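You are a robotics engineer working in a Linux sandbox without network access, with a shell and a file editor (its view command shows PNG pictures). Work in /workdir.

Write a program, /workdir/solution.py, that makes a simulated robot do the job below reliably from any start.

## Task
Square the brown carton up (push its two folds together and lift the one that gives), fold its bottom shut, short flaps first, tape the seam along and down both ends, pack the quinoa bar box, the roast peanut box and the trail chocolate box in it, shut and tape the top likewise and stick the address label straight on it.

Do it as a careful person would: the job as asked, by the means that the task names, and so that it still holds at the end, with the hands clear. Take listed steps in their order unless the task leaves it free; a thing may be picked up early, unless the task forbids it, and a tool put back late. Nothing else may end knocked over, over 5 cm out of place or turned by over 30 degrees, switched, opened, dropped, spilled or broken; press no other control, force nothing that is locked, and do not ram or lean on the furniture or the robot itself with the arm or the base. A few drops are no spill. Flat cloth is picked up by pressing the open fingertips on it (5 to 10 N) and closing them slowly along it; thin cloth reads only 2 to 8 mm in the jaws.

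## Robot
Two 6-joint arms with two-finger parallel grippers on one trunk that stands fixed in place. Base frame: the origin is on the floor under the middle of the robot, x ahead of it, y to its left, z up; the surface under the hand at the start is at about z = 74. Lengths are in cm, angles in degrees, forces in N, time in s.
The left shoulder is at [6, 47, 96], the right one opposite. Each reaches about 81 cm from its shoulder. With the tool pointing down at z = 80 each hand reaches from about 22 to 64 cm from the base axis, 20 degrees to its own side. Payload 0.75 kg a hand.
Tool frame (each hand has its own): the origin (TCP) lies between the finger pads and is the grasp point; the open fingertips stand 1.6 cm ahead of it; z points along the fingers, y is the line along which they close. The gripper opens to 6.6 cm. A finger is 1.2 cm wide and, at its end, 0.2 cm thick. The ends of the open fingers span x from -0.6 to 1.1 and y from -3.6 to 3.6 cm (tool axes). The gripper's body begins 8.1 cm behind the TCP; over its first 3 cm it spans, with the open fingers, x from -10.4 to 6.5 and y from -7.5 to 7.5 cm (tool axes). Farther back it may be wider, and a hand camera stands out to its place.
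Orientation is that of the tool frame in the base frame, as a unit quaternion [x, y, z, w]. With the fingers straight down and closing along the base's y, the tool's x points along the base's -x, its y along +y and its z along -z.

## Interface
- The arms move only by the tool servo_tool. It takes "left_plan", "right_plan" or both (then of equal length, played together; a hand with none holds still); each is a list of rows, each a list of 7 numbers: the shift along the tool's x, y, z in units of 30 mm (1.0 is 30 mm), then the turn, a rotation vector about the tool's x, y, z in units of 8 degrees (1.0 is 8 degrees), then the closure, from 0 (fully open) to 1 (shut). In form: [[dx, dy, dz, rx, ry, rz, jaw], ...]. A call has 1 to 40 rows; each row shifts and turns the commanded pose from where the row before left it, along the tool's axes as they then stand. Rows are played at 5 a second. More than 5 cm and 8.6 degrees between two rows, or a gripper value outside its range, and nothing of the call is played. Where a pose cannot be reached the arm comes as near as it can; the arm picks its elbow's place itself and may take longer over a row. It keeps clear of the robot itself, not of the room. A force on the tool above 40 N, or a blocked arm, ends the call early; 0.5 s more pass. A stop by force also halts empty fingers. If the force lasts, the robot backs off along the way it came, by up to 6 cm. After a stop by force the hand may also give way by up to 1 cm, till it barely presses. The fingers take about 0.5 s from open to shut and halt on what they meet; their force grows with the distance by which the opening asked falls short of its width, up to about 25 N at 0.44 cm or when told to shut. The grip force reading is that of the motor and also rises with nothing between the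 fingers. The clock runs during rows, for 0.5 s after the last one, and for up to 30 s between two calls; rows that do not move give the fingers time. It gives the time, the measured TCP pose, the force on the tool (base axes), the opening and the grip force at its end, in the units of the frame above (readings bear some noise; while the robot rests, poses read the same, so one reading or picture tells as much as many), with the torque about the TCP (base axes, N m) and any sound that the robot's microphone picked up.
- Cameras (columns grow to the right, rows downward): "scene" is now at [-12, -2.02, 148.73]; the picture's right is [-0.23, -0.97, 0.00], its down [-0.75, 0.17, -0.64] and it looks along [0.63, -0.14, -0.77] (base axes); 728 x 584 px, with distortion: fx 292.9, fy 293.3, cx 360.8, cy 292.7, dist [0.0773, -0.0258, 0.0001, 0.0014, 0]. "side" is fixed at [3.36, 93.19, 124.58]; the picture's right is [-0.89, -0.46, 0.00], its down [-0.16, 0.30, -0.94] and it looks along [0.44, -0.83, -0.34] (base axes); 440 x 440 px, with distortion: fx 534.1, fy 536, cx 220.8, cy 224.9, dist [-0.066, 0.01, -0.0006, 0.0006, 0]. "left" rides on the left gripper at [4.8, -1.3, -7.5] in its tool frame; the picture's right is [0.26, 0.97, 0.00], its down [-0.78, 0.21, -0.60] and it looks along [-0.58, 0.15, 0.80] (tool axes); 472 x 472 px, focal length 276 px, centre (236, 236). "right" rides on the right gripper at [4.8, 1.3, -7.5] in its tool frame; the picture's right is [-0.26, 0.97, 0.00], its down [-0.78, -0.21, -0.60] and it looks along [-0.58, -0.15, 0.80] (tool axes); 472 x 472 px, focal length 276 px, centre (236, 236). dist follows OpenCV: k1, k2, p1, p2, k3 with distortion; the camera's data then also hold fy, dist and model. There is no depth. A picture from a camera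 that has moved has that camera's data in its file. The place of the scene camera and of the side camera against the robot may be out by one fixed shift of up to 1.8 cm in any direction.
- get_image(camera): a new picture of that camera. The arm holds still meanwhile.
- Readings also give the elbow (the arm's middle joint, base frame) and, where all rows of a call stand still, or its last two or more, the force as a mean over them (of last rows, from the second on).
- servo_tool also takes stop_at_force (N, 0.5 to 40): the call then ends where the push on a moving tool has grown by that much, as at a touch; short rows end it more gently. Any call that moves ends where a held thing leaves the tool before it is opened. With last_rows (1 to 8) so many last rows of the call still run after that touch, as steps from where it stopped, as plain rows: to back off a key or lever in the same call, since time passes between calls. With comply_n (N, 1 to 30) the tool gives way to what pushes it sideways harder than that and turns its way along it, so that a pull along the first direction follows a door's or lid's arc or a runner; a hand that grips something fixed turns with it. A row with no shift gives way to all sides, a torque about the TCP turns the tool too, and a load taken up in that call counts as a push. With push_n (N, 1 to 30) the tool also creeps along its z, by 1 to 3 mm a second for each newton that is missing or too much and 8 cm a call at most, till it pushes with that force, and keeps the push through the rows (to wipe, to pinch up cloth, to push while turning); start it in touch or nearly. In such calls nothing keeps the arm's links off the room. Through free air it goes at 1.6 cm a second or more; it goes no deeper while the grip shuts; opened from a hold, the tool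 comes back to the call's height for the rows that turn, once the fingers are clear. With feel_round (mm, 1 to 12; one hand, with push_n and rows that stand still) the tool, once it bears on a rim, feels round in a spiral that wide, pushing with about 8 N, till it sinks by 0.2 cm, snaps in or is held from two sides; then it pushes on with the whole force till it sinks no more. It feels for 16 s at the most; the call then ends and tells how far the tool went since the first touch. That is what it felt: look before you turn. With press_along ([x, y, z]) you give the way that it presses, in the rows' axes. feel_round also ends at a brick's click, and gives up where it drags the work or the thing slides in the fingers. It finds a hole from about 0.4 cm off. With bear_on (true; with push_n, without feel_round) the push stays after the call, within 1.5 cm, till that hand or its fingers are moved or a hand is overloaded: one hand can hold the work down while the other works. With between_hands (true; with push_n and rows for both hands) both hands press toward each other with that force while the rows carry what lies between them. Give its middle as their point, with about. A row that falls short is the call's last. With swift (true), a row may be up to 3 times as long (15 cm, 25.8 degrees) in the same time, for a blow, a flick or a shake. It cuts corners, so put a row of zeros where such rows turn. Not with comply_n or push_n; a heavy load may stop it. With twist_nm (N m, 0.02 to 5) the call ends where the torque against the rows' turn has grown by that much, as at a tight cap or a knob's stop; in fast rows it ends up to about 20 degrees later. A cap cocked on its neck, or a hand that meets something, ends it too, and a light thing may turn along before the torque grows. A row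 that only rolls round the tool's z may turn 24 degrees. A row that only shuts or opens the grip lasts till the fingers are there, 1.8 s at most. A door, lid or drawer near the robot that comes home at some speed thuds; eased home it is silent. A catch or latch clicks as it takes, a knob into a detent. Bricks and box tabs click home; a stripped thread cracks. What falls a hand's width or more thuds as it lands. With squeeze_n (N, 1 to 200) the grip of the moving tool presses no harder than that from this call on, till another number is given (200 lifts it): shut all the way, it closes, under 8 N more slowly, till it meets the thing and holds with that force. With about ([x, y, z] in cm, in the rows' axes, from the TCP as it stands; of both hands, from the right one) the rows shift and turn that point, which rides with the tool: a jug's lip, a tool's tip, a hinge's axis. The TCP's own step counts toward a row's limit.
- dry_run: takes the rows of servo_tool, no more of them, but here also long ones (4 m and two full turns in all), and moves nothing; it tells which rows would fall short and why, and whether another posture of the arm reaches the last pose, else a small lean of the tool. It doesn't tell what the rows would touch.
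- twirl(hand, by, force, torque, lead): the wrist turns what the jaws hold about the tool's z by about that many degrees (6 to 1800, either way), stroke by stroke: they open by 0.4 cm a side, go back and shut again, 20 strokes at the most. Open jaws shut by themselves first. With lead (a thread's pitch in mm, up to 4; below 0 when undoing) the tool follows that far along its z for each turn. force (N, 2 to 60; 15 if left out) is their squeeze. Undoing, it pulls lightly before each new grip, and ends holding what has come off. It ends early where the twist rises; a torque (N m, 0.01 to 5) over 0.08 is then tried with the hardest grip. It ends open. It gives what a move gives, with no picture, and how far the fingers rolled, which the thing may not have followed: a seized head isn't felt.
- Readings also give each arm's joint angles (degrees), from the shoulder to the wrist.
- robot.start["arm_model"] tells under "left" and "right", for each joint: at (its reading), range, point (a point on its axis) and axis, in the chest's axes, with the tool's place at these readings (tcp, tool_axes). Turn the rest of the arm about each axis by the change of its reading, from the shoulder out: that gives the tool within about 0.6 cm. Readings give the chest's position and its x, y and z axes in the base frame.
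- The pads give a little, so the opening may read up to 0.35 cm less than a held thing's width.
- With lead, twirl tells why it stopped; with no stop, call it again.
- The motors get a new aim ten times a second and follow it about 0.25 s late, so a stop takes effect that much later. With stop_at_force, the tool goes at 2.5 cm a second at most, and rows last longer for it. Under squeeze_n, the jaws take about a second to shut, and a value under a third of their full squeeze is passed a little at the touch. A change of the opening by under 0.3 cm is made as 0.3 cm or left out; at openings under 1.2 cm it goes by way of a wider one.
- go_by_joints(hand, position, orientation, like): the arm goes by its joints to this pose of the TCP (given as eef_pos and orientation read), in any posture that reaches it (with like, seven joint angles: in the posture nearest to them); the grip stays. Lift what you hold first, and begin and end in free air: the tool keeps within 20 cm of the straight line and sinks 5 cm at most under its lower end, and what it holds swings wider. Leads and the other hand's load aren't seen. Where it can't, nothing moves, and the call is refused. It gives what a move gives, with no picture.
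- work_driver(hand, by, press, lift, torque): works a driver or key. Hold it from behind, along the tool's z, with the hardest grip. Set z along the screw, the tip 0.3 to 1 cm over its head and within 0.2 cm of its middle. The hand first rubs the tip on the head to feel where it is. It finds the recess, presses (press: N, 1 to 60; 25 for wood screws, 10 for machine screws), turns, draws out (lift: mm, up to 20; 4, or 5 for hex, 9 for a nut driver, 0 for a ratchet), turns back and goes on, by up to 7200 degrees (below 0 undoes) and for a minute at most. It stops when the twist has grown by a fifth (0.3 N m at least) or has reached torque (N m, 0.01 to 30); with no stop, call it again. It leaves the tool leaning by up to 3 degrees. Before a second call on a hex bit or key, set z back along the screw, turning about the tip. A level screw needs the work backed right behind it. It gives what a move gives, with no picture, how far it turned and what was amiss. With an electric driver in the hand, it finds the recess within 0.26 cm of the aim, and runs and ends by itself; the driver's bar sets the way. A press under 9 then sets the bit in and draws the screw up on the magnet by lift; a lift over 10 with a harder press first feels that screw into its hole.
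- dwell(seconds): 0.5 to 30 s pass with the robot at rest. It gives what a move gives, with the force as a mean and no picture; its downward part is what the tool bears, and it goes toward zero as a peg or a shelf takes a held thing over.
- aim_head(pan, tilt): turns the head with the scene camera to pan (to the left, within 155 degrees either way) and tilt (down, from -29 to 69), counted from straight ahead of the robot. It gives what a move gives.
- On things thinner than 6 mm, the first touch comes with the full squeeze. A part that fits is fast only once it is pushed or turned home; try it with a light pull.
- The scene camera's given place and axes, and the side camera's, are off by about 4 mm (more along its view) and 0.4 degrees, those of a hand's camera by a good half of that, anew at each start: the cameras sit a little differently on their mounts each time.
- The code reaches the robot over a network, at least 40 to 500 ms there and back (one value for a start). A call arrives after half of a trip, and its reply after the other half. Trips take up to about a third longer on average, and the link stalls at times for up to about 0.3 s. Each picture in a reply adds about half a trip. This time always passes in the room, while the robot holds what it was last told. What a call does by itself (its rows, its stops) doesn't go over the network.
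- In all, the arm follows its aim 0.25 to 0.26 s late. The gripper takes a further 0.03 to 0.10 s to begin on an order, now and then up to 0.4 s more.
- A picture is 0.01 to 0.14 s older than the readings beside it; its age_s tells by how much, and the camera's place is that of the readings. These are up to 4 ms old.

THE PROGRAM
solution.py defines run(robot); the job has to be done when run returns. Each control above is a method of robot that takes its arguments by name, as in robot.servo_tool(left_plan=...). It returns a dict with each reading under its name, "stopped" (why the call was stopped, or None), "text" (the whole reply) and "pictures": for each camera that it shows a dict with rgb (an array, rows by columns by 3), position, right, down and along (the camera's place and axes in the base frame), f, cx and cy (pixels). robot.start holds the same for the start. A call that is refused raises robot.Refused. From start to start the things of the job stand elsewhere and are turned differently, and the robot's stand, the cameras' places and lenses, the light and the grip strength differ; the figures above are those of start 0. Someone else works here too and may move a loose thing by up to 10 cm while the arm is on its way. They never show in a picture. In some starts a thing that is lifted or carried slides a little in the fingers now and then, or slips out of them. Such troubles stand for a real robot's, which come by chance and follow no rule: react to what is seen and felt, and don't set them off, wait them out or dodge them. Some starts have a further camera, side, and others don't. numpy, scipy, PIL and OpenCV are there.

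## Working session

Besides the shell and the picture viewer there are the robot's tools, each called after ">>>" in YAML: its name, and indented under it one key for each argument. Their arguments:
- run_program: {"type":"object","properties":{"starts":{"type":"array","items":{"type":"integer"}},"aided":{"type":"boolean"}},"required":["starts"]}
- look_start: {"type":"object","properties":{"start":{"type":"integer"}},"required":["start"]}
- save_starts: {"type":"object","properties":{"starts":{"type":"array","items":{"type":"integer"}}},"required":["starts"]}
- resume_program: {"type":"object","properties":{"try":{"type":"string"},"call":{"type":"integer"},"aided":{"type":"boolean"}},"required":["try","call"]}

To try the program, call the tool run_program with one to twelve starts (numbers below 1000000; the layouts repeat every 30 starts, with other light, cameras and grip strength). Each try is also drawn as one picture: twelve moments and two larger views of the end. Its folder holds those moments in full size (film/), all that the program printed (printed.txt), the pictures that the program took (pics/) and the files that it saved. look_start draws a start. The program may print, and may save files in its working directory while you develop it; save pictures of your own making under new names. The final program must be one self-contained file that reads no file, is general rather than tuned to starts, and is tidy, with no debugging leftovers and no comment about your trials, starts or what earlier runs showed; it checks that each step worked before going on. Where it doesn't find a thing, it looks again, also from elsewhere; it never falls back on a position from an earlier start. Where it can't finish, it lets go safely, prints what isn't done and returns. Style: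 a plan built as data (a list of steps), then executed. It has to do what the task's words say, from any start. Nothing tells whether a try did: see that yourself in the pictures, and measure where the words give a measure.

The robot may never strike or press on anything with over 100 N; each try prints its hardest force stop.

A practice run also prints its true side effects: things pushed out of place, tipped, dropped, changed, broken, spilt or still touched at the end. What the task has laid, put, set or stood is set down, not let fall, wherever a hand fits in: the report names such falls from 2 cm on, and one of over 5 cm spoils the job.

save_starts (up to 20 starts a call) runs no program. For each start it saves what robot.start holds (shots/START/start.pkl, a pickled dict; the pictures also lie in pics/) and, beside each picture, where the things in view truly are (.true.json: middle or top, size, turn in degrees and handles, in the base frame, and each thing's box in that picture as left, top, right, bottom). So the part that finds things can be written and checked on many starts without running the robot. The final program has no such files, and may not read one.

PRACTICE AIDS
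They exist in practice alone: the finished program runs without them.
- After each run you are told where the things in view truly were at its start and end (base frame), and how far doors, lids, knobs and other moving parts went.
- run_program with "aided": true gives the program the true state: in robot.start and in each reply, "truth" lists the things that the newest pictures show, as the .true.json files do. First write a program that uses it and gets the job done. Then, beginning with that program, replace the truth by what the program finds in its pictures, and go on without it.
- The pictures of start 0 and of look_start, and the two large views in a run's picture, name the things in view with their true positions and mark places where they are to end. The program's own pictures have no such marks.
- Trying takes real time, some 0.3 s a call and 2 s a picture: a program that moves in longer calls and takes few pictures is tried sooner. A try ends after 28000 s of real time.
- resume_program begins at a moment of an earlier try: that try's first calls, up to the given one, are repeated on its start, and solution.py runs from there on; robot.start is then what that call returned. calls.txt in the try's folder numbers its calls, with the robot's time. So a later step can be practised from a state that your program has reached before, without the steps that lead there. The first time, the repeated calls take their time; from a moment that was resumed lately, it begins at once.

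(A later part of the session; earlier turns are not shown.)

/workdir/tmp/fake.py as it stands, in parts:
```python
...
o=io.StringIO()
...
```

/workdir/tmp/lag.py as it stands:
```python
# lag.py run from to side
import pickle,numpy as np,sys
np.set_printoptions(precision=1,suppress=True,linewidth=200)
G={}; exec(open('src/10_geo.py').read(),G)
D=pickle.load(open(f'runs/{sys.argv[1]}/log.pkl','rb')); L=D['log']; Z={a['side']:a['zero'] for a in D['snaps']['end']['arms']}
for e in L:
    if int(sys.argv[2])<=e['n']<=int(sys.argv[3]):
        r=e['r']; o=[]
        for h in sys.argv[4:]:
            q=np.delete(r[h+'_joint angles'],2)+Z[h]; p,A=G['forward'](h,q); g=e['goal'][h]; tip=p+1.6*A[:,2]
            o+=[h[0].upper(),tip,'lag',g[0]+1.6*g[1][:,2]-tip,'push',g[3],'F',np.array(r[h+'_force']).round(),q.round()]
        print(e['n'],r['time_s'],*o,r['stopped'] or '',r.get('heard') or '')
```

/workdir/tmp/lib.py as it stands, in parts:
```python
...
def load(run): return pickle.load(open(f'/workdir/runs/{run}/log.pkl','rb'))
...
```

```bash
cd /workdir && head -n 75 runs/073_start3/notes.txt | cut -c1-330; cat src/dev_post.py src/dev_pre.py exp/diag.py exp/part.py tmp/mk.py
```

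```text
#0 -- 0 line up the cameras with the arms
#27 cal (3204, 3565)
#28 -- 1 find the things
#31 carton [ 52.2 -24.4  74.5] yaw -89 wall 1 q 0.49 [] T [51.4, -16.3, 74.2] -88.0 0
#35 -- 2 move the roast peanut box out of the way
#47 -- 3 move the quinoa bar box out of the way
#59 -- 4 move the trail chocolate box out of the way
#77 -- 5 square the carton up
#78 carton [ 52.2 -24.4  74.5] yaw -89 wall 1 q 0.49 [] T [51.4, -16.3, 74.2] -88.0 0
#87 carton [ 41.7 -19.3  74.6] yaw -87 wall 2 q 0.49 [] T [41.1, -11.5, 74.2] -86.0 0
#88 carton [ 41.7 -19.3  74.6] yaw -87 wall 2 q 0.49 [] T [41.1, -11.5, 74.2] -86.0 0
#93   hold L lag[0.2 0.3 0. ] F[-1.  4.  7.] R lag[-0.1 -0.  -0.5] F[-1. -5.  2.] T [41.3, -11.8, 74.2] -87.0 0 lw=59
#98 carton [ 41.8 -19.   77.4] yaw -88 wall 24 q 0.46 [] T [41.3, -11.8, 74.2] -86.0 0
#102   hold L lag[-0.5  0.  -0.2] F[-2.  8.  1.] R lag[-0.1  0.4 -0.1] F[-5. -7. 18.] T [41.3, -12.1, 74.2] -86.0 0 lw=85 rw=85
#106   hold L lag[0.1 0.  0.1] F[ 3. -1. -2.] R lag[-0.   0.1 -0.1] F[-6. -5.  9.] T [41.5, -12.2, 74.2] -87.0 0 rw=135 lw=135
#110 carton [ 41.3 -12.9  81.8] yaw -88 wall 92 q 0.46 [] T [41.3, -12.6, 74.2] -87.0 0
#110 -- 6 stand it bottom up
#111 carton [ 41.3 -12.8  81.8] yaw -88 wall 90 q 0.46 [] T [41.3, -12.6, 74.2] -87.0 0
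#118 carton [ 41.3 -14.5  81.5] yaw -90 wall 72 q 0.49 [] T [41.3, -12.0, 74.2] -89.0 0 rw=72
#118 TROUBLE the carton has not turned [('steps', 't = carry_out(job, actions)'), ('carry_out', 'action(job, *arguments)'), ('stand_up', 'self.carry(self.carton.way_to(self.spot("standing"), turn(Z,')] L lag[-0.  -0.1 -0.2] F[ 3. -0.  2.] R lag[-0.1 -0.3 -0.2] F[ 3. -2.  1.]
#125 carton [ 41.3 -14.5  81.5] yaw -90 wall 72 q 0.49 [] T [41.3, -12.0, 74.2] -89.0 0 rw=72
#132 carton [50.4 -9.8 86.5] yaw -61 wall 70 q 0.43 [6. 1. 4. 6.] T [42.4, -10.7, 86.6] -61.0 90
#132 -- 7 fold the bottom's short flaps
#133 carton [50.5 -9.8 86.5] yaw -60 wall 70 q 0.44 [6. 2. 4. 6.] T [42.4, -10.7, 86.6] -61.0 90
#141 carton [44.2 -8.5 86.5] yaw -90 wall 77 q 0.48 [ 8. -3.  1.  0.] T [36.5, -6.6, 86.6] -90.0 90
#142 carton [44.2 -8.6 86.5] yaw -90 wall 76 q 0.50 [ 8. -3.  1. -0.] T [36.5, -6.6, 86.6] -90.0 90
#156   hold L lag[ 0.1 -0.1  0.4] F[-0.  0. -2.] R lag[-0.   0.2  0.1] F[-3. -1.  4.] T [36.6, -8.3, 87.0] -89.0 90 rb=112 lw=88
#171   hold L lag[-0.2 -0.1 -0. ] F[-4.  2.  4.] R lag[-0.2 -0.1 -0.1] F[ 3.  0. -3.] T [36.4, -8.1, 86.9] -87.0 90 lb=110 rb=67 lw=87
#183   hold L lag[-0.8 -0.2 -0.6] F[-3.  2.  5.] R lag[ 0.1 -0.2 -0.4] F[-4. -2.  8.] T [36.4, -7.6, 86.6] -89.0 90 rb=146 lb=140 rw=86 lw=86
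#187 carton [44.2 -8.5 86.5] yaw -90 wall 88 q 0.55 [ 3. -2. 88. 85.] T [36.3, -7.9, 86.6] -90.0 90
#187 -- 8 turn it for taping the bottom
#188 carton [44.3 -8.5 86.5] yaw -90 wall 88 q 0.56 [ 2. -2. 86. 87.] T [36.3, -7.9, 86.6] -90.0 90
#196 carton [ 42.5 -12.5  86.5] yaw -44 wall 86 q 0.61 [ 5.  0. 94. 22.] T [36.7, -17.5, 86.6] -44.0 90
#196 -- 9 fold the bottom's long flaps
#197 carton [ 42.5 -12.5  86.5] yaw -44 wall 86 q 0.62 [ 5.  0. 94. 22.] T [36.7, -17.5, 86.6] -44.0 90
#220   hold L lag[ 0.2  0.2 -0.3] F[ 3. -3. 16.] R lag[ 0.1 -0.  -0. ] F[-1.  1.  3.] T [36.8, -17.6, 86.6] -43.0 90 bb=90 fb=90 lb=90 rb=90 lw=88 ft=5
#224 carton [ 42.9 -12.1  86.5] yaw -44 wall 87 q 0.59 [ 50.  82.  94. -32.] T [37.1, -17.3, 86.6] -43.0 90
#224 TROUBLE a flap has sprung back [('steps', 't = carry_out(job, actions)'), ('carry_out', 'action(job, *arguments)'), ('fold_long', 'self.check_flaps(False, (53, 53), 17)')] L lag[ 0.2  0.  -0.3] F[ 3. -1. -0.] R lag[ 0.1  0.1 -0.1] F[-2.  2. -3.]
#231 carton [ 42.9 -12.1  86.5] yaw -44 wall 87 q 0.57 [ 50.  82.  94. -32.] T [37.1, -17.3, 86.6] -43.0 90
#254   hold L lag[ 0.1  0.1 -0.1] F[-0. -0.  6.] R lag[-0.2 -0.1 -0.4] F[ 2. -0. 13.] T [37.0, -17.5, 86.6] -42.0 90 fb=90 bb=90 rb=90 lb=90 lw=88 bt=6 ft=-3
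#258 carton [ 42.3 -12.5  86.5] yaw -42 wall 87 q 0.60 [ 50.  56.  92. -32.] T [36.7, -17.8, 86.6] -42.0 90
#258 -- 10 tape the bottom
#259 carton [ 42.3 -12.5  86.5] yaw -42 wall 87 q 0.60 [ 50.  55.  92. -32.] T [36.7, -17.8, 86.6] -42.0 90
#260 carton [ 42.3 -12.5  86.5] yaw -42 wall 87 q 0.60 [ 50.  56.  92. -32.] T [36.7, -17.8, 86.6] -42.0 90
#262 TROUBLE the move was stopped: stopped in row 14 (left hand): the force on the tool passed its limit at 41 N (the readings are from after the stop); the commanded pose is now the measured one [('carry_out', 'action(job, *arguments)'), ('tape', 'body.go(left, straddle(rim, yaw, 3.5, 4), straddle(rim, yaw,'), ('go', 'self.move
#269 carton [ 42.  -12.4  86.5] yaw -42 wall 87 q 0.58 [ 52.  56.  93. -32.] T [36.2, -17.6, 86.6] -42.0 90
#270 carton [ 42.  -12.4  86.5] yaw -42 wall 87 q 0.58 [ 52.  56.  93. -32.] T [36.2, -17.6, 86.6] -42.0 90
#273 carton [ 41.9 -12.5  86.5] yaw -42 wall 86 q 0.46 [90. 90. 90. 90.] T [36.1, -17.7, 86.6] -42.0 90 lb=90 fb=90 bb=90 lw=87 rb=90
#283    (-13.8, 3.0, -25.0, -90.0)  roller [-15.1  -0.2   3.9] true [-14.8  -0.3   4. ] [-9. -1. -7.] 2.19 
#284    gauge [0.2 0.4 0.2] q 10
#284 carton [ 41.9 -12.6  86.5] yaw -42 wall 86 q 0.46 [90. 90. 90. 90.] T [36.2, -17.7, 86.6] -42.0 90 lb=90 fb=90 bb=90 lw=87 rb=90
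#286    (-13.3, -4.2, -25.0, -90.0)  roller [-14.7  -0.3  -4. ] true [-14.3  -0.6  -3.6] [10.  0. -3.] 2.19 
#288    (-11.3, -4.2, -25.0, -90.0, 0.0)  roller [-12.7  -0.3  -3.9] true [-12.1  -0.4  -3.4] [ 8.  2. -4.] 2.19 
#290    (-11.3, -4.2, -25.0, -90.0, 7.0)  roller [-12.3  -0.3  -4. ] true [-12.1  -0.4  -4. ] [10. -2. -3.] 2.23 rip
#292    (-11.3, -0.5, -25.0, -90.0, 0.0)  roller [-12.9  -0.3  -0.1] true [-12.3  -0.5   0.1] [ 1.  0. -7.] 2.19 rip
#294    (-11.8, 1.8, -12.5, -90.0)  roller [-13.1  -0.4   2.1] true [-12.6  -0.5   2.2] [ 8.  2. -3.] 2.19 
#297    (-10.2, 0.8, 0.0, 0.0, 0.0)  roller [-10.1  -0.1   2.5] true [-9.6 -0.3  2.5] [ 6.  2. -2.] 2.19 
#298    gauge [ 0.1 -0.3  0. ] q 10
#298 carton [ 41.9 -12.6  86.5] yaw -42 wall 86 q 0.43 [90. 90. 90. 90.] T [36.2, -17.7, 86.6] -42.0 90 lb=90 fb=90 bb=90 lw=87 rb=90
#301    (-10.2, 0.8, 0.0, 0.0, 0.0)  roller [-10.2   0.1   2.2] true [-9.8 -0.3  2.5] [ 2.  1. -4.] 2.19 
#303    (-10.2, 0.0, 0.0, 0.0, 12.0)  roller [-10.4   0.1   0.9] true [-9.9  0.   1.2] [1. 0. 8.] 2.19 rip
#305    (-10.2, 0.0, 0.0, 0.0, 12.0)  roller [-10.4   0.1   0.9] true [-9.9  0.   1.2] [ 2. -0.  8.] 2.19 
#307    (-7.6, 0.0, 2.7, 0.0, 12.0)  roller [-8.   0.1  1. ] true [-7.4 -0.1  1.2] [5. 2. 5.] 2.19 rip
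#309    (-5.2, 0.0, 5.5, 0.0, 12.0)  roller [-5.3  0.1  1. ] true [-4.6 -0.   1.2] [5. 1. 5.] 2.19 rip
#311    (-2.8, 0.0, 8.3, 0.0, 12.0)  roller [-2.6 -0.   1. ] true [-2.1 -0.1  1.2] [4. 2. 3.] 2.19 rip, rip
#313    gauge [ 0.2 -0.1  0. ] q 9
#313 carton [ 42.1 -12.5  86.5] yaw -43 wall 87 q 0.51 [90. 90. 90. 90.] T [36.2, -17.7, 86.6] -42.0 90 bb=90 lb=90 fb=90 rb=90 lw=87
#315    (-0.3, 0.0, 12.6, 0.0, 12.0)  roller [-0.2  0.3  0.8] true [0.4 0.2 1.2] [ 1.  0. -0.] 2.19 rip
#317    (2.3, 0.0, 17.1, 0.0, 12.0)  roller [ 2.1 -0.2  0.8] true [ 2.5 -0.2  1.2] [-2. -3. -1.] 2.19 rip
#319    (4.9, 0.0, 22.9, 0.0, 12.0)  roller [ 5.  -0.1  0.9] true [ 5.6 -0.1  1.2] [-1. -4. -0.] 2.19 rip, rip
#321    (7.5, 0.0, 31.2, 0.0, 12.0)  roller [7.7 0.  0.9] true [8.1 0.1 1.2] [-0. -5. -0.] 2.19 rip
#323    (10.1, 0.0, 39.3, 0.0, 12.0)  roller [10.2 -0.1  0.9] true [10.9 -0.1  1.2] [ 0. -6.  0.] 2.19 rip, rip
#325    (12.5, 0.0, 50.0)  roller [13.1 -0.6  1.7] true [13.7 -0.4  1.9] [-0. -6. -6.] 2.19 
#328    (12.2, 0.0, 56.0, 90.0)  roller [13.6 -0.2 -0.3] true [14.3 -0.1 -0.1] [-0.  6. -4.] 2.19 
#330    (11.8, -1.9, 62.0, 90.0)  roller [13.1 -0.2 -1.3] true [13.9 -0.2 -1. ] [ 1. -2. -3.] 2.19 

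_look = Job.look
def look(s, arm=None, tag=''):
    v = _look(s, arm); r = s.robot; name = '%03d%s%s.png' % (r.n, 's' if arm is None else arm.side[0], tag)
    cv2.imwrite(name, v.rgb[:, :, ::-1])
    r.views.append(dict(name=name, step=r.step, origin=v.origin, axes=v.axes, matrix=v.matrix, dist=v.dist, truth=r.fresh, side=arm and arm.side, lever=s.right.lever,
                        q={a.side: a.q + a.zero for a in s.body.arms}, gap={a.side: a.opening for a in s.body.arms}, world=plain(s.__dict__)))
    return v
Job.look = look
def plain(d):
    f = lambda v: (type(v).__name__, *map(f, v)) if hasattr(v, '_fields') else {k: f(x) for k, x in v.items()} if isinstance(v, dict) else [f(x) for x in v] if isinstance(v, list) else v.copy() if isinstance(v, np.ndarray) else v
    return {k: f(v) for k, v in d.items() if k not in ('robot', 'body', 'left', 'right', 'put_back')}
def unplain(d):
    f = lambda v: globals()[v[0]](*map(f, v[1:])) if isinstance(v, tuple) and v and isinstance(v[0], str) and v[0][0].isupper() else {k: f(x) for k, x in v.items()} if isinstance(v, dict) else [f(x) for x in v] if isinstance(v, list) else v
    return {k: f(v) for k, v in d.items()}
def snap(s, name):
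    r = s.robot; r.snaps[name] = dict(n=r.n, job=plain(s.__dict__), arms=[plain(a.__dict__) for a in s.body.arms], T=dict(r.T), reading=r.log[-1]['r'] if r.log else SNAP and SNAP['reading'])
NOTES = open('notes.txt', 'w')
def say(*a): print('#%d' % JOB.robot.n, *a, file=NOTES, flush=True)
def arms(s): return ' '.join('%s lag%s F%s' % (a.side[0].upper(), a.lag, a.force.round()) for a in s.body.arms)
def truth(s):
    F = s.robot.fresh; c = F.get('brown carton')
    return '' if not c else ' '.join(map(str, ['T', c['centre'], c['yaw'], c['tilt'], *['%s%s=%.0f' % (k[0], k.split()[1][0], v['now']) for k, v in F.items() if 'now' in v and abs(v['now']) > 2.5 and k != 'back wall']]))
def hook(cls, name, after=None, before=None):
    old = globals()[name] if cls is None else getattr(cls, name)
    def new(*a, **k):
        if before: before(*a, **k)
        r = old(*a, **k)
        if after: after(r, *a)
        return r
    new.__name__ = name
    globals().__setitem__(name, new) if cls is None else setattr(cls, name, new)
def roller(job):
    rim, yaw = job.carton.seam; a = job.right; P = a.pose; o = 'roller %s' % ((P.p + P.axes @ a.lever - rim - Z * CARD) @ turn(Z, yaw)); g = job.robot.fresh.get('red tape gun')
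    if g:
        m = vec(*g['centre']); d = m - g['handles'][0]; w = unit(np.cross(d, -P.axes[:, 1])); u = turn(w, -10.55) @ unit(d)
        o += ' true %s' % ((m + 14.15 * u - 5.05 * np.cross(w, u) - rim - Z * CARD) @ turn(Z, yaw))
    return o
HEARD = [0]
def rolled(_, run, *spots):
    if PICS > 1: JOB.look(None, 'roll')
    S = [e['r'].get('heard') for e in JOB.robot.log]; say('  ', tuple(round(float(x), 1) for x in spots[-1]), run.trim or '', roller(JOB), run.arm.force.round(), run.arm.opening, ' '.join(x for x in S[HEARD[0]:] if x)); HEARD[0] = len(S)
PICS = 0
hook(None, 'fit_carton', lambda r, *a: say('carton', r[0].middle, 'yaw %.0f wall %.0f q %.2f' % (r[0].block().yaw, r[0].wall, r[1]), r[0].flaps[r[0].upper].round(), truth(JOB)))
hook(None, 'fit_held_gun', lambda r, v, m, A: say('   gauge', (r[0] + r[1] @ ROLLER - m - A @ ROLLER) @ A, 'q %.0f' % r[2]))
hook(None, 'taped', lambda r, *a: say('taped', r.astype(int)))
hook(None, 'solve_errors', lambda r, *a: say('cal', r[1:]))
hook(TapeRun, 'go', rolled); hook(TapeRun, 'steer', rolled)
hook(Body, 'wait', None, lambda *a: (PICS and JOB.look(None, 'hold'), say('  hold', arms(JOB), truth(JOB))))
_init = Trouble.__init__
def tinit(s, m): _init(s, m); say('TROUBLE', m, [(f.name, f.line[:60]) for f in traceback.extract_stack()[-5:-2]], arms(JOB)); print('#%d' % JOB.robot.n, JOB.robot.step, 'TROUBLE', m[:150]); 'FAKE' in globals() or JOB.look(None, 'trouble')
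Trouble.__init__ = tinit
def steps(job, first=0, last=99):
    for k, (what, actions) in list(enumerate(plan()))[first:last + 1]:
        snap(job, str(k)); job.robot.step = '%d %s' % (k, actions[-1][0].__name__); say('--', k, what)
        t = carry_out(job, actions)
        if t is not None: print('GAVE UP', what, t); return False
    return True
def run(robot):
    global JOB
    if SNAP: robot.start = {**SNAP['reading'], **robot.start}
    r = Proxy(robot, SNAP['n'] if SNAP else 0); JOB = job = Job(r); r.arms = job.body.arms
    if SNAP:
        job.__dict__.update(unplain(SNAP['job'])); r.T = {**SNAP['T'], **r.T}
        for a, d in zip(job.body.arms, SNAP['arms']): a.__dict__.update(unplain(d))
    try:
        dev(job)
    except Exception:
        tb = traceback.extract_tb(sys.exc_info()[2]); print('>> #%d' % r.n, repr(sys.exc_info()[1]), [(f.name, f.lineno) for f in tb[3:]], tb[-1].line[:150])
    snap(job, 'end'); r.save(); print('end at call', r.n, r.step)

# ---------------------------------------------------------------- DEV
import sys, pickle, base64, traceback, zlib
np.set_printoptions(precision=1, suppress=True, linewidth=170)
class Proxy:
    def __init__(s, r, n=0):
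        s.r, s.n, s.start, s.Refused, s.T, s.log, s.views, s.snaps, s.fresh, s.step = r, n, r.start, r.Refused, {}, [], [], {}, {}, ''
        s.note(r.start)
    def note(s, r):
        s.fresh = {t['name'].replace('brown carton ', ''): t for t in r.get('truth', [])}; s.T.update(s.fresh)
    def __getattr__(s, k):
        def f(**kw):
            s.n += 1; r = getattr(s.r, k)(**kw); s.note(r)
            if k != 'get_image':
                s.log.append(dict(n=s.n, k=k, aim={a.side: a.aim for a in s.arms}, goal={a.side: tuple(a.goal) for a in s.arms}, r={a: b for a, b in r.items() if a not in ('pictures', 'truth')}))
                x = [l for l in r.get('text', '').split('\n') if l and not l.startswith(('left', 'right', 'chest', 'head', 'time', 'stop', 'truth'))]
                x = [l for l in x if not l.startswith('heard')]
                if x: print('   #%d' % s.n, ' '.join(x)[:200])
            return r
        return f
    def save(s): pickle.dump(dict(log=s.log, views=s.views, snaps=s.snaps), open('log.pkl', 'wb'))
PICS = 2
def dev(job):
    steps(job, int(FROM) if SNAP else 0)
PICS = 2
def dev(job):
    a, b = FROM.split('-'); steps(job, int(a), int(b))
# mk.py exp [run snapshot]: development build -> solution.py, then the kinematic check
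import sys,pickle,glob,base64,zlib,subprocess
src=''.join(open(f).read() for f in sorted(glob.glob('src/[0-8]*.py')))+open('src/dev_pre.py').read()
if len(sys.argv)>3:
    S=pickle.load(open(f'runs/{sys.argv[2]}/log.pkl','rb'))['snaps'][sys.argv[3]]; print('resume',sys.argv[2],'call',S['n'])
    src+=f'SNAP=pickle.loads(zlib.decompress(base64.b64decode({base64.b64encode(zlib.compress(pickle.dumps(S)))!r})))\n'
    src+=f'FROM={sys.argv[-1]!r}\n'
else: src+='SNAP=None\n'
open('solution.py','w').write(src+open('src/dev_post.py').read()+open(f'exp/{sys.argv[1]}.py').read())
```

```bash
cd /workdir && python3 tmp/lag.py 073_start3 112 118 left; python3 tmp/lag.py 073_start3 112 118 right;  echo; python3 tmp/lag.py 073_start3 126 132 left; python3 tmp/lag.py 073_start3 126 132 right; echo; python3 tmp/lag.py 073_start3 261 264 left;  python3 tmp/lag.py 073_start3 271 273 left; echo;  python3 tmp/lag.py 073_start3 358 372 left right; ls runs | tail -n 30; ls runs/073_start3/film; sed -n 110,120p runs/073_start3/calls.txt | cut -c1-200
```

```text
112 298.7 L [37.6  1.6 81.9] lag [-0.1 -0.1 -0. ] push [0. 0. 0.] F [-2.  1.  2.] [  36.   48.  103.  114.   65. -122.]  
113 300.7 L [37.7 -1.6 81.9] lag [-0.1  0.2 -0.1] push [ 0.2 -6.   0. ] F [-2.  7.  2.] [  40.   50.   97.  116.   63. -119.]  
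114 303.4 L [38.4 -1.2 90.8] lag [1.1 0.9 0.2] push [ 0.1 -6.  -0. ] F [-1. -0. -3.] [ 37.  42.  94. 105.  68. -73.]  
115 307.5 L [43.2  0.2 90. ] lag [ 1.3  1.3 -0.2] push [ 0. -6. -0.] F [-3.  2.  2.] [ 32.  54.  81. 109.  81. -18.]  
116 309.2 L [44.4  4.3 89.5] lag [0.1 0.2 0.3] push [0. 0. 0.] F [ 4. -2. -3.] [ 27.  52.  86. 106.  84. -20.]  
117 315.7 L [ 30.   44.1 102.6] lag [-0.  -0.1 -0.2] push [0. 0. 0.] F [ 3. -0.  2.] [  7. -23. 116.  -0.  86.   7.]  
112 298.7 R [ 38.9 -27.6  81.9] lag [-0.4  0.1 -0.1] push [0. 0. 0.] F [-3. -0.  1.] [  -0.   32.  123.   77.   69. -154.]  
113 300.7 R [ 38.3 -24.4  81.7] lag [ 0.1 -0.1  0.1] push [-0.2  6.   0. ] F [ 1. -4.  1.] [   5.   33.  124.   83.   67. -155.]  
114 303.4 R [ 39.5 -22.7  90.9] lag [ 0.5 -0.7 -0.1] push [-0.1  6.   0. ] F [-4. -1.  2.] [   7.   28.  110.   70.   82. -102.]  
115 307.5 R [ 44.5 -20.4  91.5] lag [ 0.  -1.2 -1.7] push [-0.  6.  0.] F [-5. -0. 18.] [  8.  48.  85.  79. 103. -48.]  
116 309.2 R [ 44.8 -24.9  90.8] lag [-0.3  0.3 -1. ] push [0. 0. 0.] F [ 3. -2.  4.] [  3.  48.  87.  75. 105. -48.]  
117 315.7 R [ 30.1 -61.7 102.6] lag [-0.1 -0.3 -0.2] push [0. 0. 0.] F [ 3. -2.  1.] [-30. -14. 109.  -2.  86. -30.]  

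126 337.3 L [38.  -0.1 81.7] lag [ 0.   0.  -0.2] push [0. 0. 0.] F [-3.  3.  3.] [  39.   47.  102.  119.   60. -153.]  
127 339.3 L [37.9 -3.4 81.8] lag [ 0.1  0.4 -0.3] push [-0. -6.  0.] F [-1.  3.  1.] [  42.   49.   97.  121.   58. -151.]  
128 342.1 L [38.9 -2.  90.4] lag [0.9 0.6 0.1] push [-0. -6.  0.] F [-0.  2. -2.] [  38.   40.   94.  104.   62. -101.]  
129 346.1 L [43.4  0.5 90. ] lag [ 1.1  1.  -0.2] push [ 0. -6. -0.] F [-4.  3.  2.] [ 31.  52.  80. 102.  77. -44.]  
130 347.9 L [44.5  4.5 89.6] lag [-0.  -0.   0.2] push [0. 0. 0.] F [ 5. -3. -3.] [ 26.  50.  85. 101.  80. -46.]  
131 354.3 L [ 30.   44.  102.7] lag [ 0.  -0.  -0.3] push [0. 0. 0.] F [ 3. -2.  2.] [  7. -23. 116.  -0.  86.   7.]  
126 337.3 R [ 38.  -29.1  81.3] lag [-0.1 -0.   0.2] push [0. 0. 0.] F [-2. -1.  3.] [  -3.   33.  126.   78.   69. -157.]  
127 339.3 R [ 37.5 -25.8  81.5] lag [ 0.4 -0.4 -0.1] push [0. 6. 0.] F [ 4. -2. -3.] [   3.   32.  127.   83.   67. -157.]  
128 342.1 R [ 39.2 -24.   90.5] lag [ 0.5 -0.4  0.1] push [ 0.  6. -0.] F [-3. -3.  1.] [   5.   26.  112.   69.   81. -102.]  
129 346.1 R [ 43.7 -20.6  89.9] lag [ 0.8 -1.  -0.1] push [-0.  6.  0.] F [-4. -0.  2.] [  8.  49.  87.  78. 102. -47.]  
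130 347.9 R [ 44.3 -24.6  89.6] lag [0.2 0.  0.2] push [0. 0. 0.] F [ 4.  0. -3.] [  3.  49.  88.  75. 104. -48.]  
131 354.3 R [ 29.9 -62.2 102.6] lag [ 0.1  0.2 -0.2] push [0. 0. 0.] F [ 3. -1.  1.] [-32. -15. 109.  -0.  85. -32.]  

261 651.2 L [39.4 -9.8 98.5] lag [-0.1 -0.1 -0.3] push [0. 0. 0.] F [ 1. -3.  2.] [ 63.  41.  46. -14.  60.  25.]  
262 655.3 L [ 39.1 -10.2  92.7] lag [ 0.2  0.4 -0.5] push [  0.   0. -24.] F [-2.  3.  5.] [ 64.  42.  56. -17.  49.  28.] stopped in row 14 (left hand): the force on the tool passed its limit at 41 N (the readings are from after the stop); the commanded pose is now the measured one 
264 656.2 L [ 39.1 -10.2  92.9] lag [ 0.  -0.1 -0.1] push [0. 0. 0.] F [ 1. -1.  5.] [ 64.  42.  56. -17.  49.  28.]  
271 678.0 L [39.  -9.8 98.4] lag [ 0.   0.  -0.1] push [0. 0. 0.] F [ 2. -3.  1.] [ 64.  40.  48. -13.  59.  24.]  
272 681.3 L [39.1 -9.7 92.4] lag [-0.1 -0.  -0.1] push [  0.   0. -24.] F [-2.  2. 35.] [ 64.  41.  58. -17.  49.  29.]  

358 852.8 L [45.2 -0.1 84.9] lag [-0.   0.   0.1] push [0. 0. 0.] F [-3.  3.  2.] [ 32.  52.  77.  90.  63. -10.] R [ 29.7 -16.6  84.9] lag [0.4 0.  0.1] push [0. 0. 0.] F [-2. -0.  2.] [  33.   29.  152.  144.   79. -118.]  
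359 854.7 L [43.1 -2.2 84.7] lag [ 0.  -0.1  0.3] push [-4.1 -4.4  0. ] F [ 6.  4. -2.] [ 35.  51.  79.  92.  60. -12.] R [ 32.3 -14.5  84.8] lag [-0.2  0.2  0.2] push [ 4.1  4.4 -0. ] F [-6. -7.  0.] [  35.   29.  146.  146.   74. -114.]  
360 857.8 L [40.8 -0.5 93.9] lag [ 0.  -0.1  0.3] push [-3.  -5.2  0.7] F [ 2.  5. -3.] [36. 35. 83. 75. 59. 42.] R [ 32.9 -14.7  96.2] lag [-0.2  0.2 -0.1] push [ 3.   5.2 -0.7] F [-3. -5. -3.] [ 24.  12. 138. 114.  71. -57.]  
361 861.8 L [40.4  0.2 91.9] lag [ 0.2  0.1 -0.2] push [-0.8 -5.9  0. ] F [2. 4. 1.] [ 35.  43.  68.  63.  73. 109.] R [ 38.5 -15.9  91.9] lag [-0.1  0.1 -0.2] push [ 0.8  5.9 -0. ] F [-3. -6.  3.] [ 18.  46. 114. 110. 105. -13.]  
362 863.6 L [40.9  3.2 91.4] lag [0.1 0.1 0.3] push [0. 0. 0.] F [ 6. -4. -1.] [ 32.  41.  73.  63.  75. 106.] R [ 38.1 -18.9  91.8] lag [-0.1  0.1 -0.1] push [0. 0. 0.] F [ 2.  1. -4.] [ 13.  46. 117. 105. 107. -14.]  
363 871.0 L [ 29.8  44.1 102.6] lag [ 0.2 -0.1 -0.2] push [0. 0. 0.] F [ 3. -0.  1.] [  7. -23. 116.   0.  86.   7.] R [ 29.9 -62.  102.8] lag [ 0.1 -0.  -0.4] push [0. 0. 0.] F [ 2. -1.  2.] [-32. -15. 109.  -0.  85. -32.]  
365 882.1 L [36.   3.1 87. ] lag [-0.2  0.   0.4] push [0. 0. 0.] F [-1.  2.  2.] [ 46.  31. 124. 149.  56. -49.] R [ 34.9 -18.8  85.3] lag [-0.1 -0.1  0.1] push [0. 0. 0.] F [-3. -1.  2.] [ 16.  32. 137. 112.  76. -19.]  
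366 882.9 L [36.1  3.  85.2] lag [-0.3  0.   0.2] push [0. 0. 0.] F [-2.  2.  3.] [ 46.  35. 123. 150.  58. -51.] R [ 34.9 -18.8  85.3] lag [-0.1 -0.1  0.1] push [0. 0. 0.] F [-1. -0.  2.] [ 16.  32. 137. 112.  76. -19.]  
367 884.9 L [35.8  0.2 85.4] lag [-0.1 -0.1 -0.1] push [-0.3 -6.   0. ] F [-2.  8.  1.] [ 49.  36. 119. 154.  55. -51.] R [ 35.2 -16.1  85.2] lag [-0.2  0.1  0.2] push [ 0.3  6.  -0. ] F [-1. -6. -4.] [ 21.  32. 135. 117.  73. -18.]  
368 887.7 L [36.9  3.5 89.9] lag [0.2 0.1 0.2] push [-0.5 -6.  -0.1] F [-0.  7. -3.] [ 40.  24. 115. 112.  44.  13.] R [ 36.3 -12.7  89.7] lag [-0.4  0.2  0.1] push [0.5 6.  0.1] F [-3. -8.  1.] [ 25.  25. 128. 111.  67.  30.]  
369 891.7 L [41.6  8.8 83.7] lag [ 0.   0.2 -0.6] push [-0.8 -5.9  0. ] F [-6. 10.  9.] [24. 46. 89. 78. 73. 78.] R [39.9 -7.2 83.4] lag [-0.5  0.3 -0.3] push [ 0.8  5.9 -0. ] F [ -6. -12.   5.] [ 28.  46. 107. 111.  74.  85.]  
370 893.5 L [41.9 12.  83. ] lag [0.2 0.  0.1] push [0. 0. 0.] F [ 4. -1. -3.] [21. 46. 91. 75. 75. 77.] R [39.  -9.9 83.1] lag [-0.1 -0.   0.1] push [0. 0. 0.] F [ 3.  2. -4.] [ 25.  45. 112. 109.  75.  83.]  
371 902.1 L [ 29.8  44.  102.7] lag [ 0.2 -0.  -0.3] push [0. 0. 0.] F [3. 0. 2.] [  7. -23. 116.  -0.  86.   7.] R [ 32.1 -50.7 103.3] lag [-0.   0.1 -0.3] push [0. 0. 0.] F [-0.  1. -2.] [-25. -18. 113.  20.  88.  -2.]  
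372 904.3 L [ 29.8  44.  102.7] lag [ 0.2 -0.  -0.3] push [0. 0. 0.] F [ 3. -1.  2.] [  7. -23. 116.  -0.  86.   7.] R [ 30.1 -62.3 102.3] lag [-0.1  0.3  0.1] push [0. 0. 0.] F [-2.  2. -1.] [-32. -13. 109.   0.  85. -33.]  
045_start3
046_start3
047_start3
048_start3
049_start3
050_start3
051_start3
052_start3
053_start3
054_start3
055_start3
056_start3
057_start3
058_start0
058_start1
058_start7
059_start0
060_start0
061_start0
062_start0
063_start0
064_start0
065_start0
066_start0
067_start0
069_start0
070_start0
071_start0
072_start0
073_start3
00_0s.png
01_567s.png
02_733s.png
03_758s.png
04_830s.png
05_953s.png
06_1066s.png
07_1146s.png
08_1245s.png
09_1297s.png
10_1364s.png
11_1405s.png
110 286.8 s get_image
111 288.7 s get_image
112 298.7 s servo_tool
113 300.7 s servo_tool
114 303.4 s servo_tool
115 307.5 s servo_tool
116 309.2 s servo_tool
117 315.7 s servo_tool
118 315.7 s get_image
119 318.0 s get_image
120 318.9 s servo_tool
```

```bash
cd /workdir && cat > tmp/fmax.py <<'E'
import pickle,numpy as np,sys
np.set_printoptions(precision=1,suppress=True,linewidth=200)
for run in sys.argv[2:]:
    D=pickle.load(open(f'runs/{run}/log.pkl','rb')); o=[]
    for e in D['log']:
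        for h in ('left','right'):
            F=np.linalg.norm(e['r'][h+'_force'])
            if F>float(sys.argv[1]): o.append('%d%s:%.0f/%.0f'%(e['n'],h[0],F,np.linalg.norm(e['goal'][h][3])))
    print(run,' '.join(o))
E
python3 tmp/fmax.py 24 069_start0 070_start0 071_start0 072_start0 073_start3; cat tmp/sub.py; cat tmp/fall.sh; ls tmp/*.py exp
```

```text
069_start0 203r:30/21 255r:25/21 256r:24/21 257r:24/21 259r:24/21
070_start0 225l:35/24 228l:35/24 230l:34/24 231l:33/24 232l:33/24 233l:35/24 234l:35/24 235l:34/24 238l:33/24 240l:35/24 242l:33/24 244l:32/24 246l:32/24 247l:32/24 250l:32/24 251l:32/24 253l:31/24 255l:31/24 257l:31/24 259l:30/24 261l:28/22 263l:27/22 265l:27/22 267l:28/22 269l:27/22 271l:29/22 273l:29/22 275l:29/22 276l:28/22 278l:29/22 280l:29/22 282l:27/22 284l:28/22 286l:28/22 288l:28/22 290l:30/22 292l:29/22 314l:32/24 327l:37/24 340l:34/24
071_start0 226l:29/24 229l:29/24 231l:29/24 232l:31/24 233l:29/24 234l:30/24 235l:30/24 236l:30/24 239l:30/24 241l:31/24 243l:30/24 245l:30/24 247l:29/24 248l:29/24 251l:29/24 252l:30/24 254l:27/24 256l:28/24 258l:29/24 260l:30/24 262l:28/22 264l:28/22 266l:28/22 268l:28/22 270l:28/22 272l:28/22 274l:28/22 276l:29/22 277l:29/22 279l:29/22 281l:29/22 283l:28/22 285l:29/22 287l:29/22 289l:27/22 291l:28/22 293l:29/22 295l:27/22 297l:29/22 299l:30/22 506l:29/24 509l:29/24 511l:29/24 512l:29/24 513l:30/24 514l:32/24 515l:30/24 516l:31/24 517l:30/24 520l:31/24 522l:32/24 524l:31/24 526l:31/24 528l:31/24 529l:30/24 532l:30/24 533l:30/24 535l:28/24 537l:28/24 539l:28/24 541l:28/24 543l:26/22 545l:26/22 547l:26/22 549l:26/22 551l:25/22 553l:26/22 555l:27/22 557l:26/22 558l:26/22 560l:28/22 562l:27/22 564l:26/22 566l:27/22 568l:28/22
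072_start0 226l:34/24 229l:34/24 231l:34/24 232l:34/24 233l:34/24 234l:35/24 235l:34/24 236l:33/24 239l:33/24 241l:34/24 243l:35/24 245l:35/24 247l:34/24 249l:35/24 251l:34/24 253l:34/24 255l:34/24 257l:34/24 259l:34/24 261l:33/24 262l:33/24 265l:32/24 266l:32/24 268l:30/24 270l:30/24 272l:31/24 274l:30/24 276l:32/24 278l:31/22 280l:30/22 282l:30/22 284l:30/22 286l:30/22 288l:30/22 290l:30/22 292l:31/22 293l:30/22 295l:31/22 297l:30/22 299l:30/22 301l:29/22 303l:30/22 305l:30/22 307l:29/22 309l:30/22 311l:29/22 337l:32/24 340l:31/24 342l:31/24 343l:31/24 344l:30/24 345l:32/24 346l:33/24 347l:32/24 350l:32/24 352l:32/24 354l:31/24 356l:32/24 358l:32/24 360l:32/24 362l:32/24 364l:32/24 366l:31/24 368l:33/24 369l:31/24 372l:31/24 373l:31/24 375l:29/24 377l:29/24 379l:31/24 381l:31/24 383l:30/24 385l:32/22 387l:31/22 389l:31/22 391l:30/22 393l:31/22 395l:30/22 397l:32/22 399l:32/22 400l:32/22 402l:32/22 404l:31/22 406l:30/22 408l:30/22 410l:30/22 412l:29/22 414l:30/22 416l:32/22 418l:30/22 420l:31/22 422l:31/22
073_start3 272l:35/24 275l:36/24 277l:37/24 278l:34/24 279l:34/24 280l:38/24 281l:38/24 282l:37/24 285l:36/24 287l:36/24 289l:38/24 291l:35/24 293l:36/24 295l:36/24 296l:36/24 299l:36/24 300l:35/24 302l:33/24 304l:32/24 306l:35/24 308l:33/24 310l:34/24 312l:30/22 314l:31/22 316l:31/22 318l:31/22 320l:32/22 322l:32/22 324l:33/22 326l:33/22 327l:32/22 329l:33/22 331l:33/22 333l:30/22 335l:32/22 337l:32/22 339l:32/22 341l:32/22
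def sub(p,*pairs):
    s=open(p).read()
    for a,b in zip(pairs[::2],pairs[1::2]):
        assert s.count(a)==1,(p,a,s.count(a)); s=s.replace(a,b)
    open(p,'w').write(s)
def cut(p,a,b,new):
    s=open(p).read(); i=s.index(a); j=s.index(b,i) if b else len(s); open(p,'w').write(s[:i]+new+s[j:])
export OMP_NUM_THREADS=1; for s in ${@:-0 1 2 3 4 5 6 7 8 9 10 11}; do echo $s; done | xargs -P2 -I{} sh -c 'echo "{}: $(python3 tmp/fake.py {} 2>&1 | cut -c1-400 | tail -4)"'
tmp/ba.py
tmp/bafit.py
tmp/cal.py
tmp/cal2.py
tmp/calt.py
tmp/comp.py
tmp/data.py
tmp/design.py
tmp/fake.py
tmp/fmax.py
tmp/gh.py
tmp/gm.py
tmp/gunlat.py
tmp/gunm.py
tmp/k1.py
tmp/k10.py
tmp/k11.py
tmp/k2.py
tmp/k3.py
tmp/k4.py
tmp/k5.py
tmp/k6.py
tmp/k7.py
tmp/k8.py
tmp/k9.py
tmp/lag.py
tmp/lay.py
tmp/lg.py
tmp/lib.py
tmp/m.py
tmp/mk.py
tmp/plat.py
tmp/q.py
tmp/rl.py
tmp/sag.py
tmp/sub.py
tmp/tb.py
tmp/tc.py
tmp/tg.py
tmp/tg2.py
tmp/th.py
tmp/tile.py
tmp/top.py
tmp/tp.py
tmp/trk.py
tmp/ts.py
tmp/x.py

exp:
all.py
c1.py
diag.py
e1.py
e10.py
e11.py
e2.py
e3.py
e4.py
e5.py
e6.py
e7.py
e8.py
e9.py
f1.py
f2.py
f3.py
f4.py
f5.py
f6.py
f7.py
f8.py
f9.py
g1.py
g2.py
g3.py
g4.py
g5.py
g6.py
g7.py
g8.py
gs.py
h1.py
h2.py
h3.py
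lib0.py
part.py
truth.py
```

```bash
cd /workdir && grep -l "left the tool" runs/*/printed.txt runs/*/notes.txt 2>/dev/null; grep -h "left the tool" runs/*/printed.txt | cut -c1-250; echo; cut -c1-260 runs/064_start0/notes.txt | tail -n 30; cat runs/064_start0/printed.txt | cut -c1-300 | tail; ls runs/064_start0
```

```text
runs/033_start3/printed.txt
runs/064_start0/printed.txt
runs/071_start0/printed.txt
runs/071_start0/notes.txt
>> #183 Trouble('the move was stopped: stopped in row 8 (left hand): the held thing left the tool; the commanded pose is now the measured one') [('crease', 748), ('play', 742), ('move', 227)] raise Trouble("the move was stopped: " + reply["stopped"])
>> #246 Trouble('the move was stopped: stopped in row 27 (right hand): the held thing left the tool; the commanded pose is now the measured one') [('tape', 957), ('go', 266), ('move', 252)] raise Trouble("the move was stopped: " + reply["stopped"]) L
#350 13 pack TROUBLE the move was stopped: stopped in row 4 (left hand): the held thing left the tool; the commanded pose is now the measured one

#216 let [31.2, -19.7, 86.6] -44.0 90 {'leftB': 84.4, 'frontB': 21.6, 'left wall': 89.2, 'rightB': 88.6} 
#223 down [30.8, -20.1, 86.6] -47.0 90 {'leftB': 85.1, 'frontB': 27.9, 'left wall': 89.3, 'backB': 39.1, 'rightB': 88.6} L tip[ 39.7 -11.5  96.3] lag[-1.  -0.4 -0.7] F[ 2. 10.  2.] R tip[ 31.8 -19.   94.4] lag[0.  0.  0.2] F[-2. -1. -2.]
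#226 let [30.9, -19.9, 86.6] -45.0 90 {'leftB': 84.4, 'frontB': 21.5, 'left wall': 89.4, 'backB': 20.1, 'rightB': 88.6} 
#230 both [30.9, -20.1, 86.6] -46.0 90 {'leftB': 90.0, 'frontB': 90.3, 'left wall': 90.9, 'backB': 90.3, 'rightB': 90.0} L tip[ 38.  -12.7  92.6] lag[ 0.1  0.1 -0.2] F[-3.  3. 11.] R tip[ 34.5 -16.2  92.5] lag[-0.1 -0.3 -0.1] F[ 2.  0. 14.]
#234 folded [30.9, -20.0, 86.6] -46.0 90 {'leftB': 87.9, 'frontB': 53.2, 'left wall': 90.9, 'backB': 53.1, 'rightB': 88.7} 
-- take_gun from call 234
-- tape_4.2 from call 242
>> #246 Trouble('the move was stopped: stopped in row 27 (right hand): the held thing left the tool; the commanded pose is now the measured one') [('tape', 957), ('go', 266), ('move', 252)] raise Trouble("the move was stopped: " + reply["stopped"]) L tip[ 33.5 -11.9  92.8] lag[ 0.1  0.2 -0.4] F[-1. 
end at call 246 tape_4.2

109s.png
112spinch.png
114sa24.png
116sa58.png
121sopen.png
122s.png
125spinch.png
127sa85.png
130shanded.png
132sa135.png
136srest.png
137s.png
140sheld.png
142smid.png
144sdown.png
147s.png
161sdown.png
164slet.png
177sdown.png
180slet.png
190sboth.png
194sfolded.png
195s.png
199spinched.png
204sswung.png
205s.png
213sdown.png
216slet.png
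223sdown.png
226slet.png
230sboth.png
234sfolded.png
235s.png
237rhigh.png
239rready.png
243s.png
calls.txt
film
film.png
log.pkl
pics
printed.txt
solution.pycut: runs/064_start0/notes.txt: No such file or directory
```

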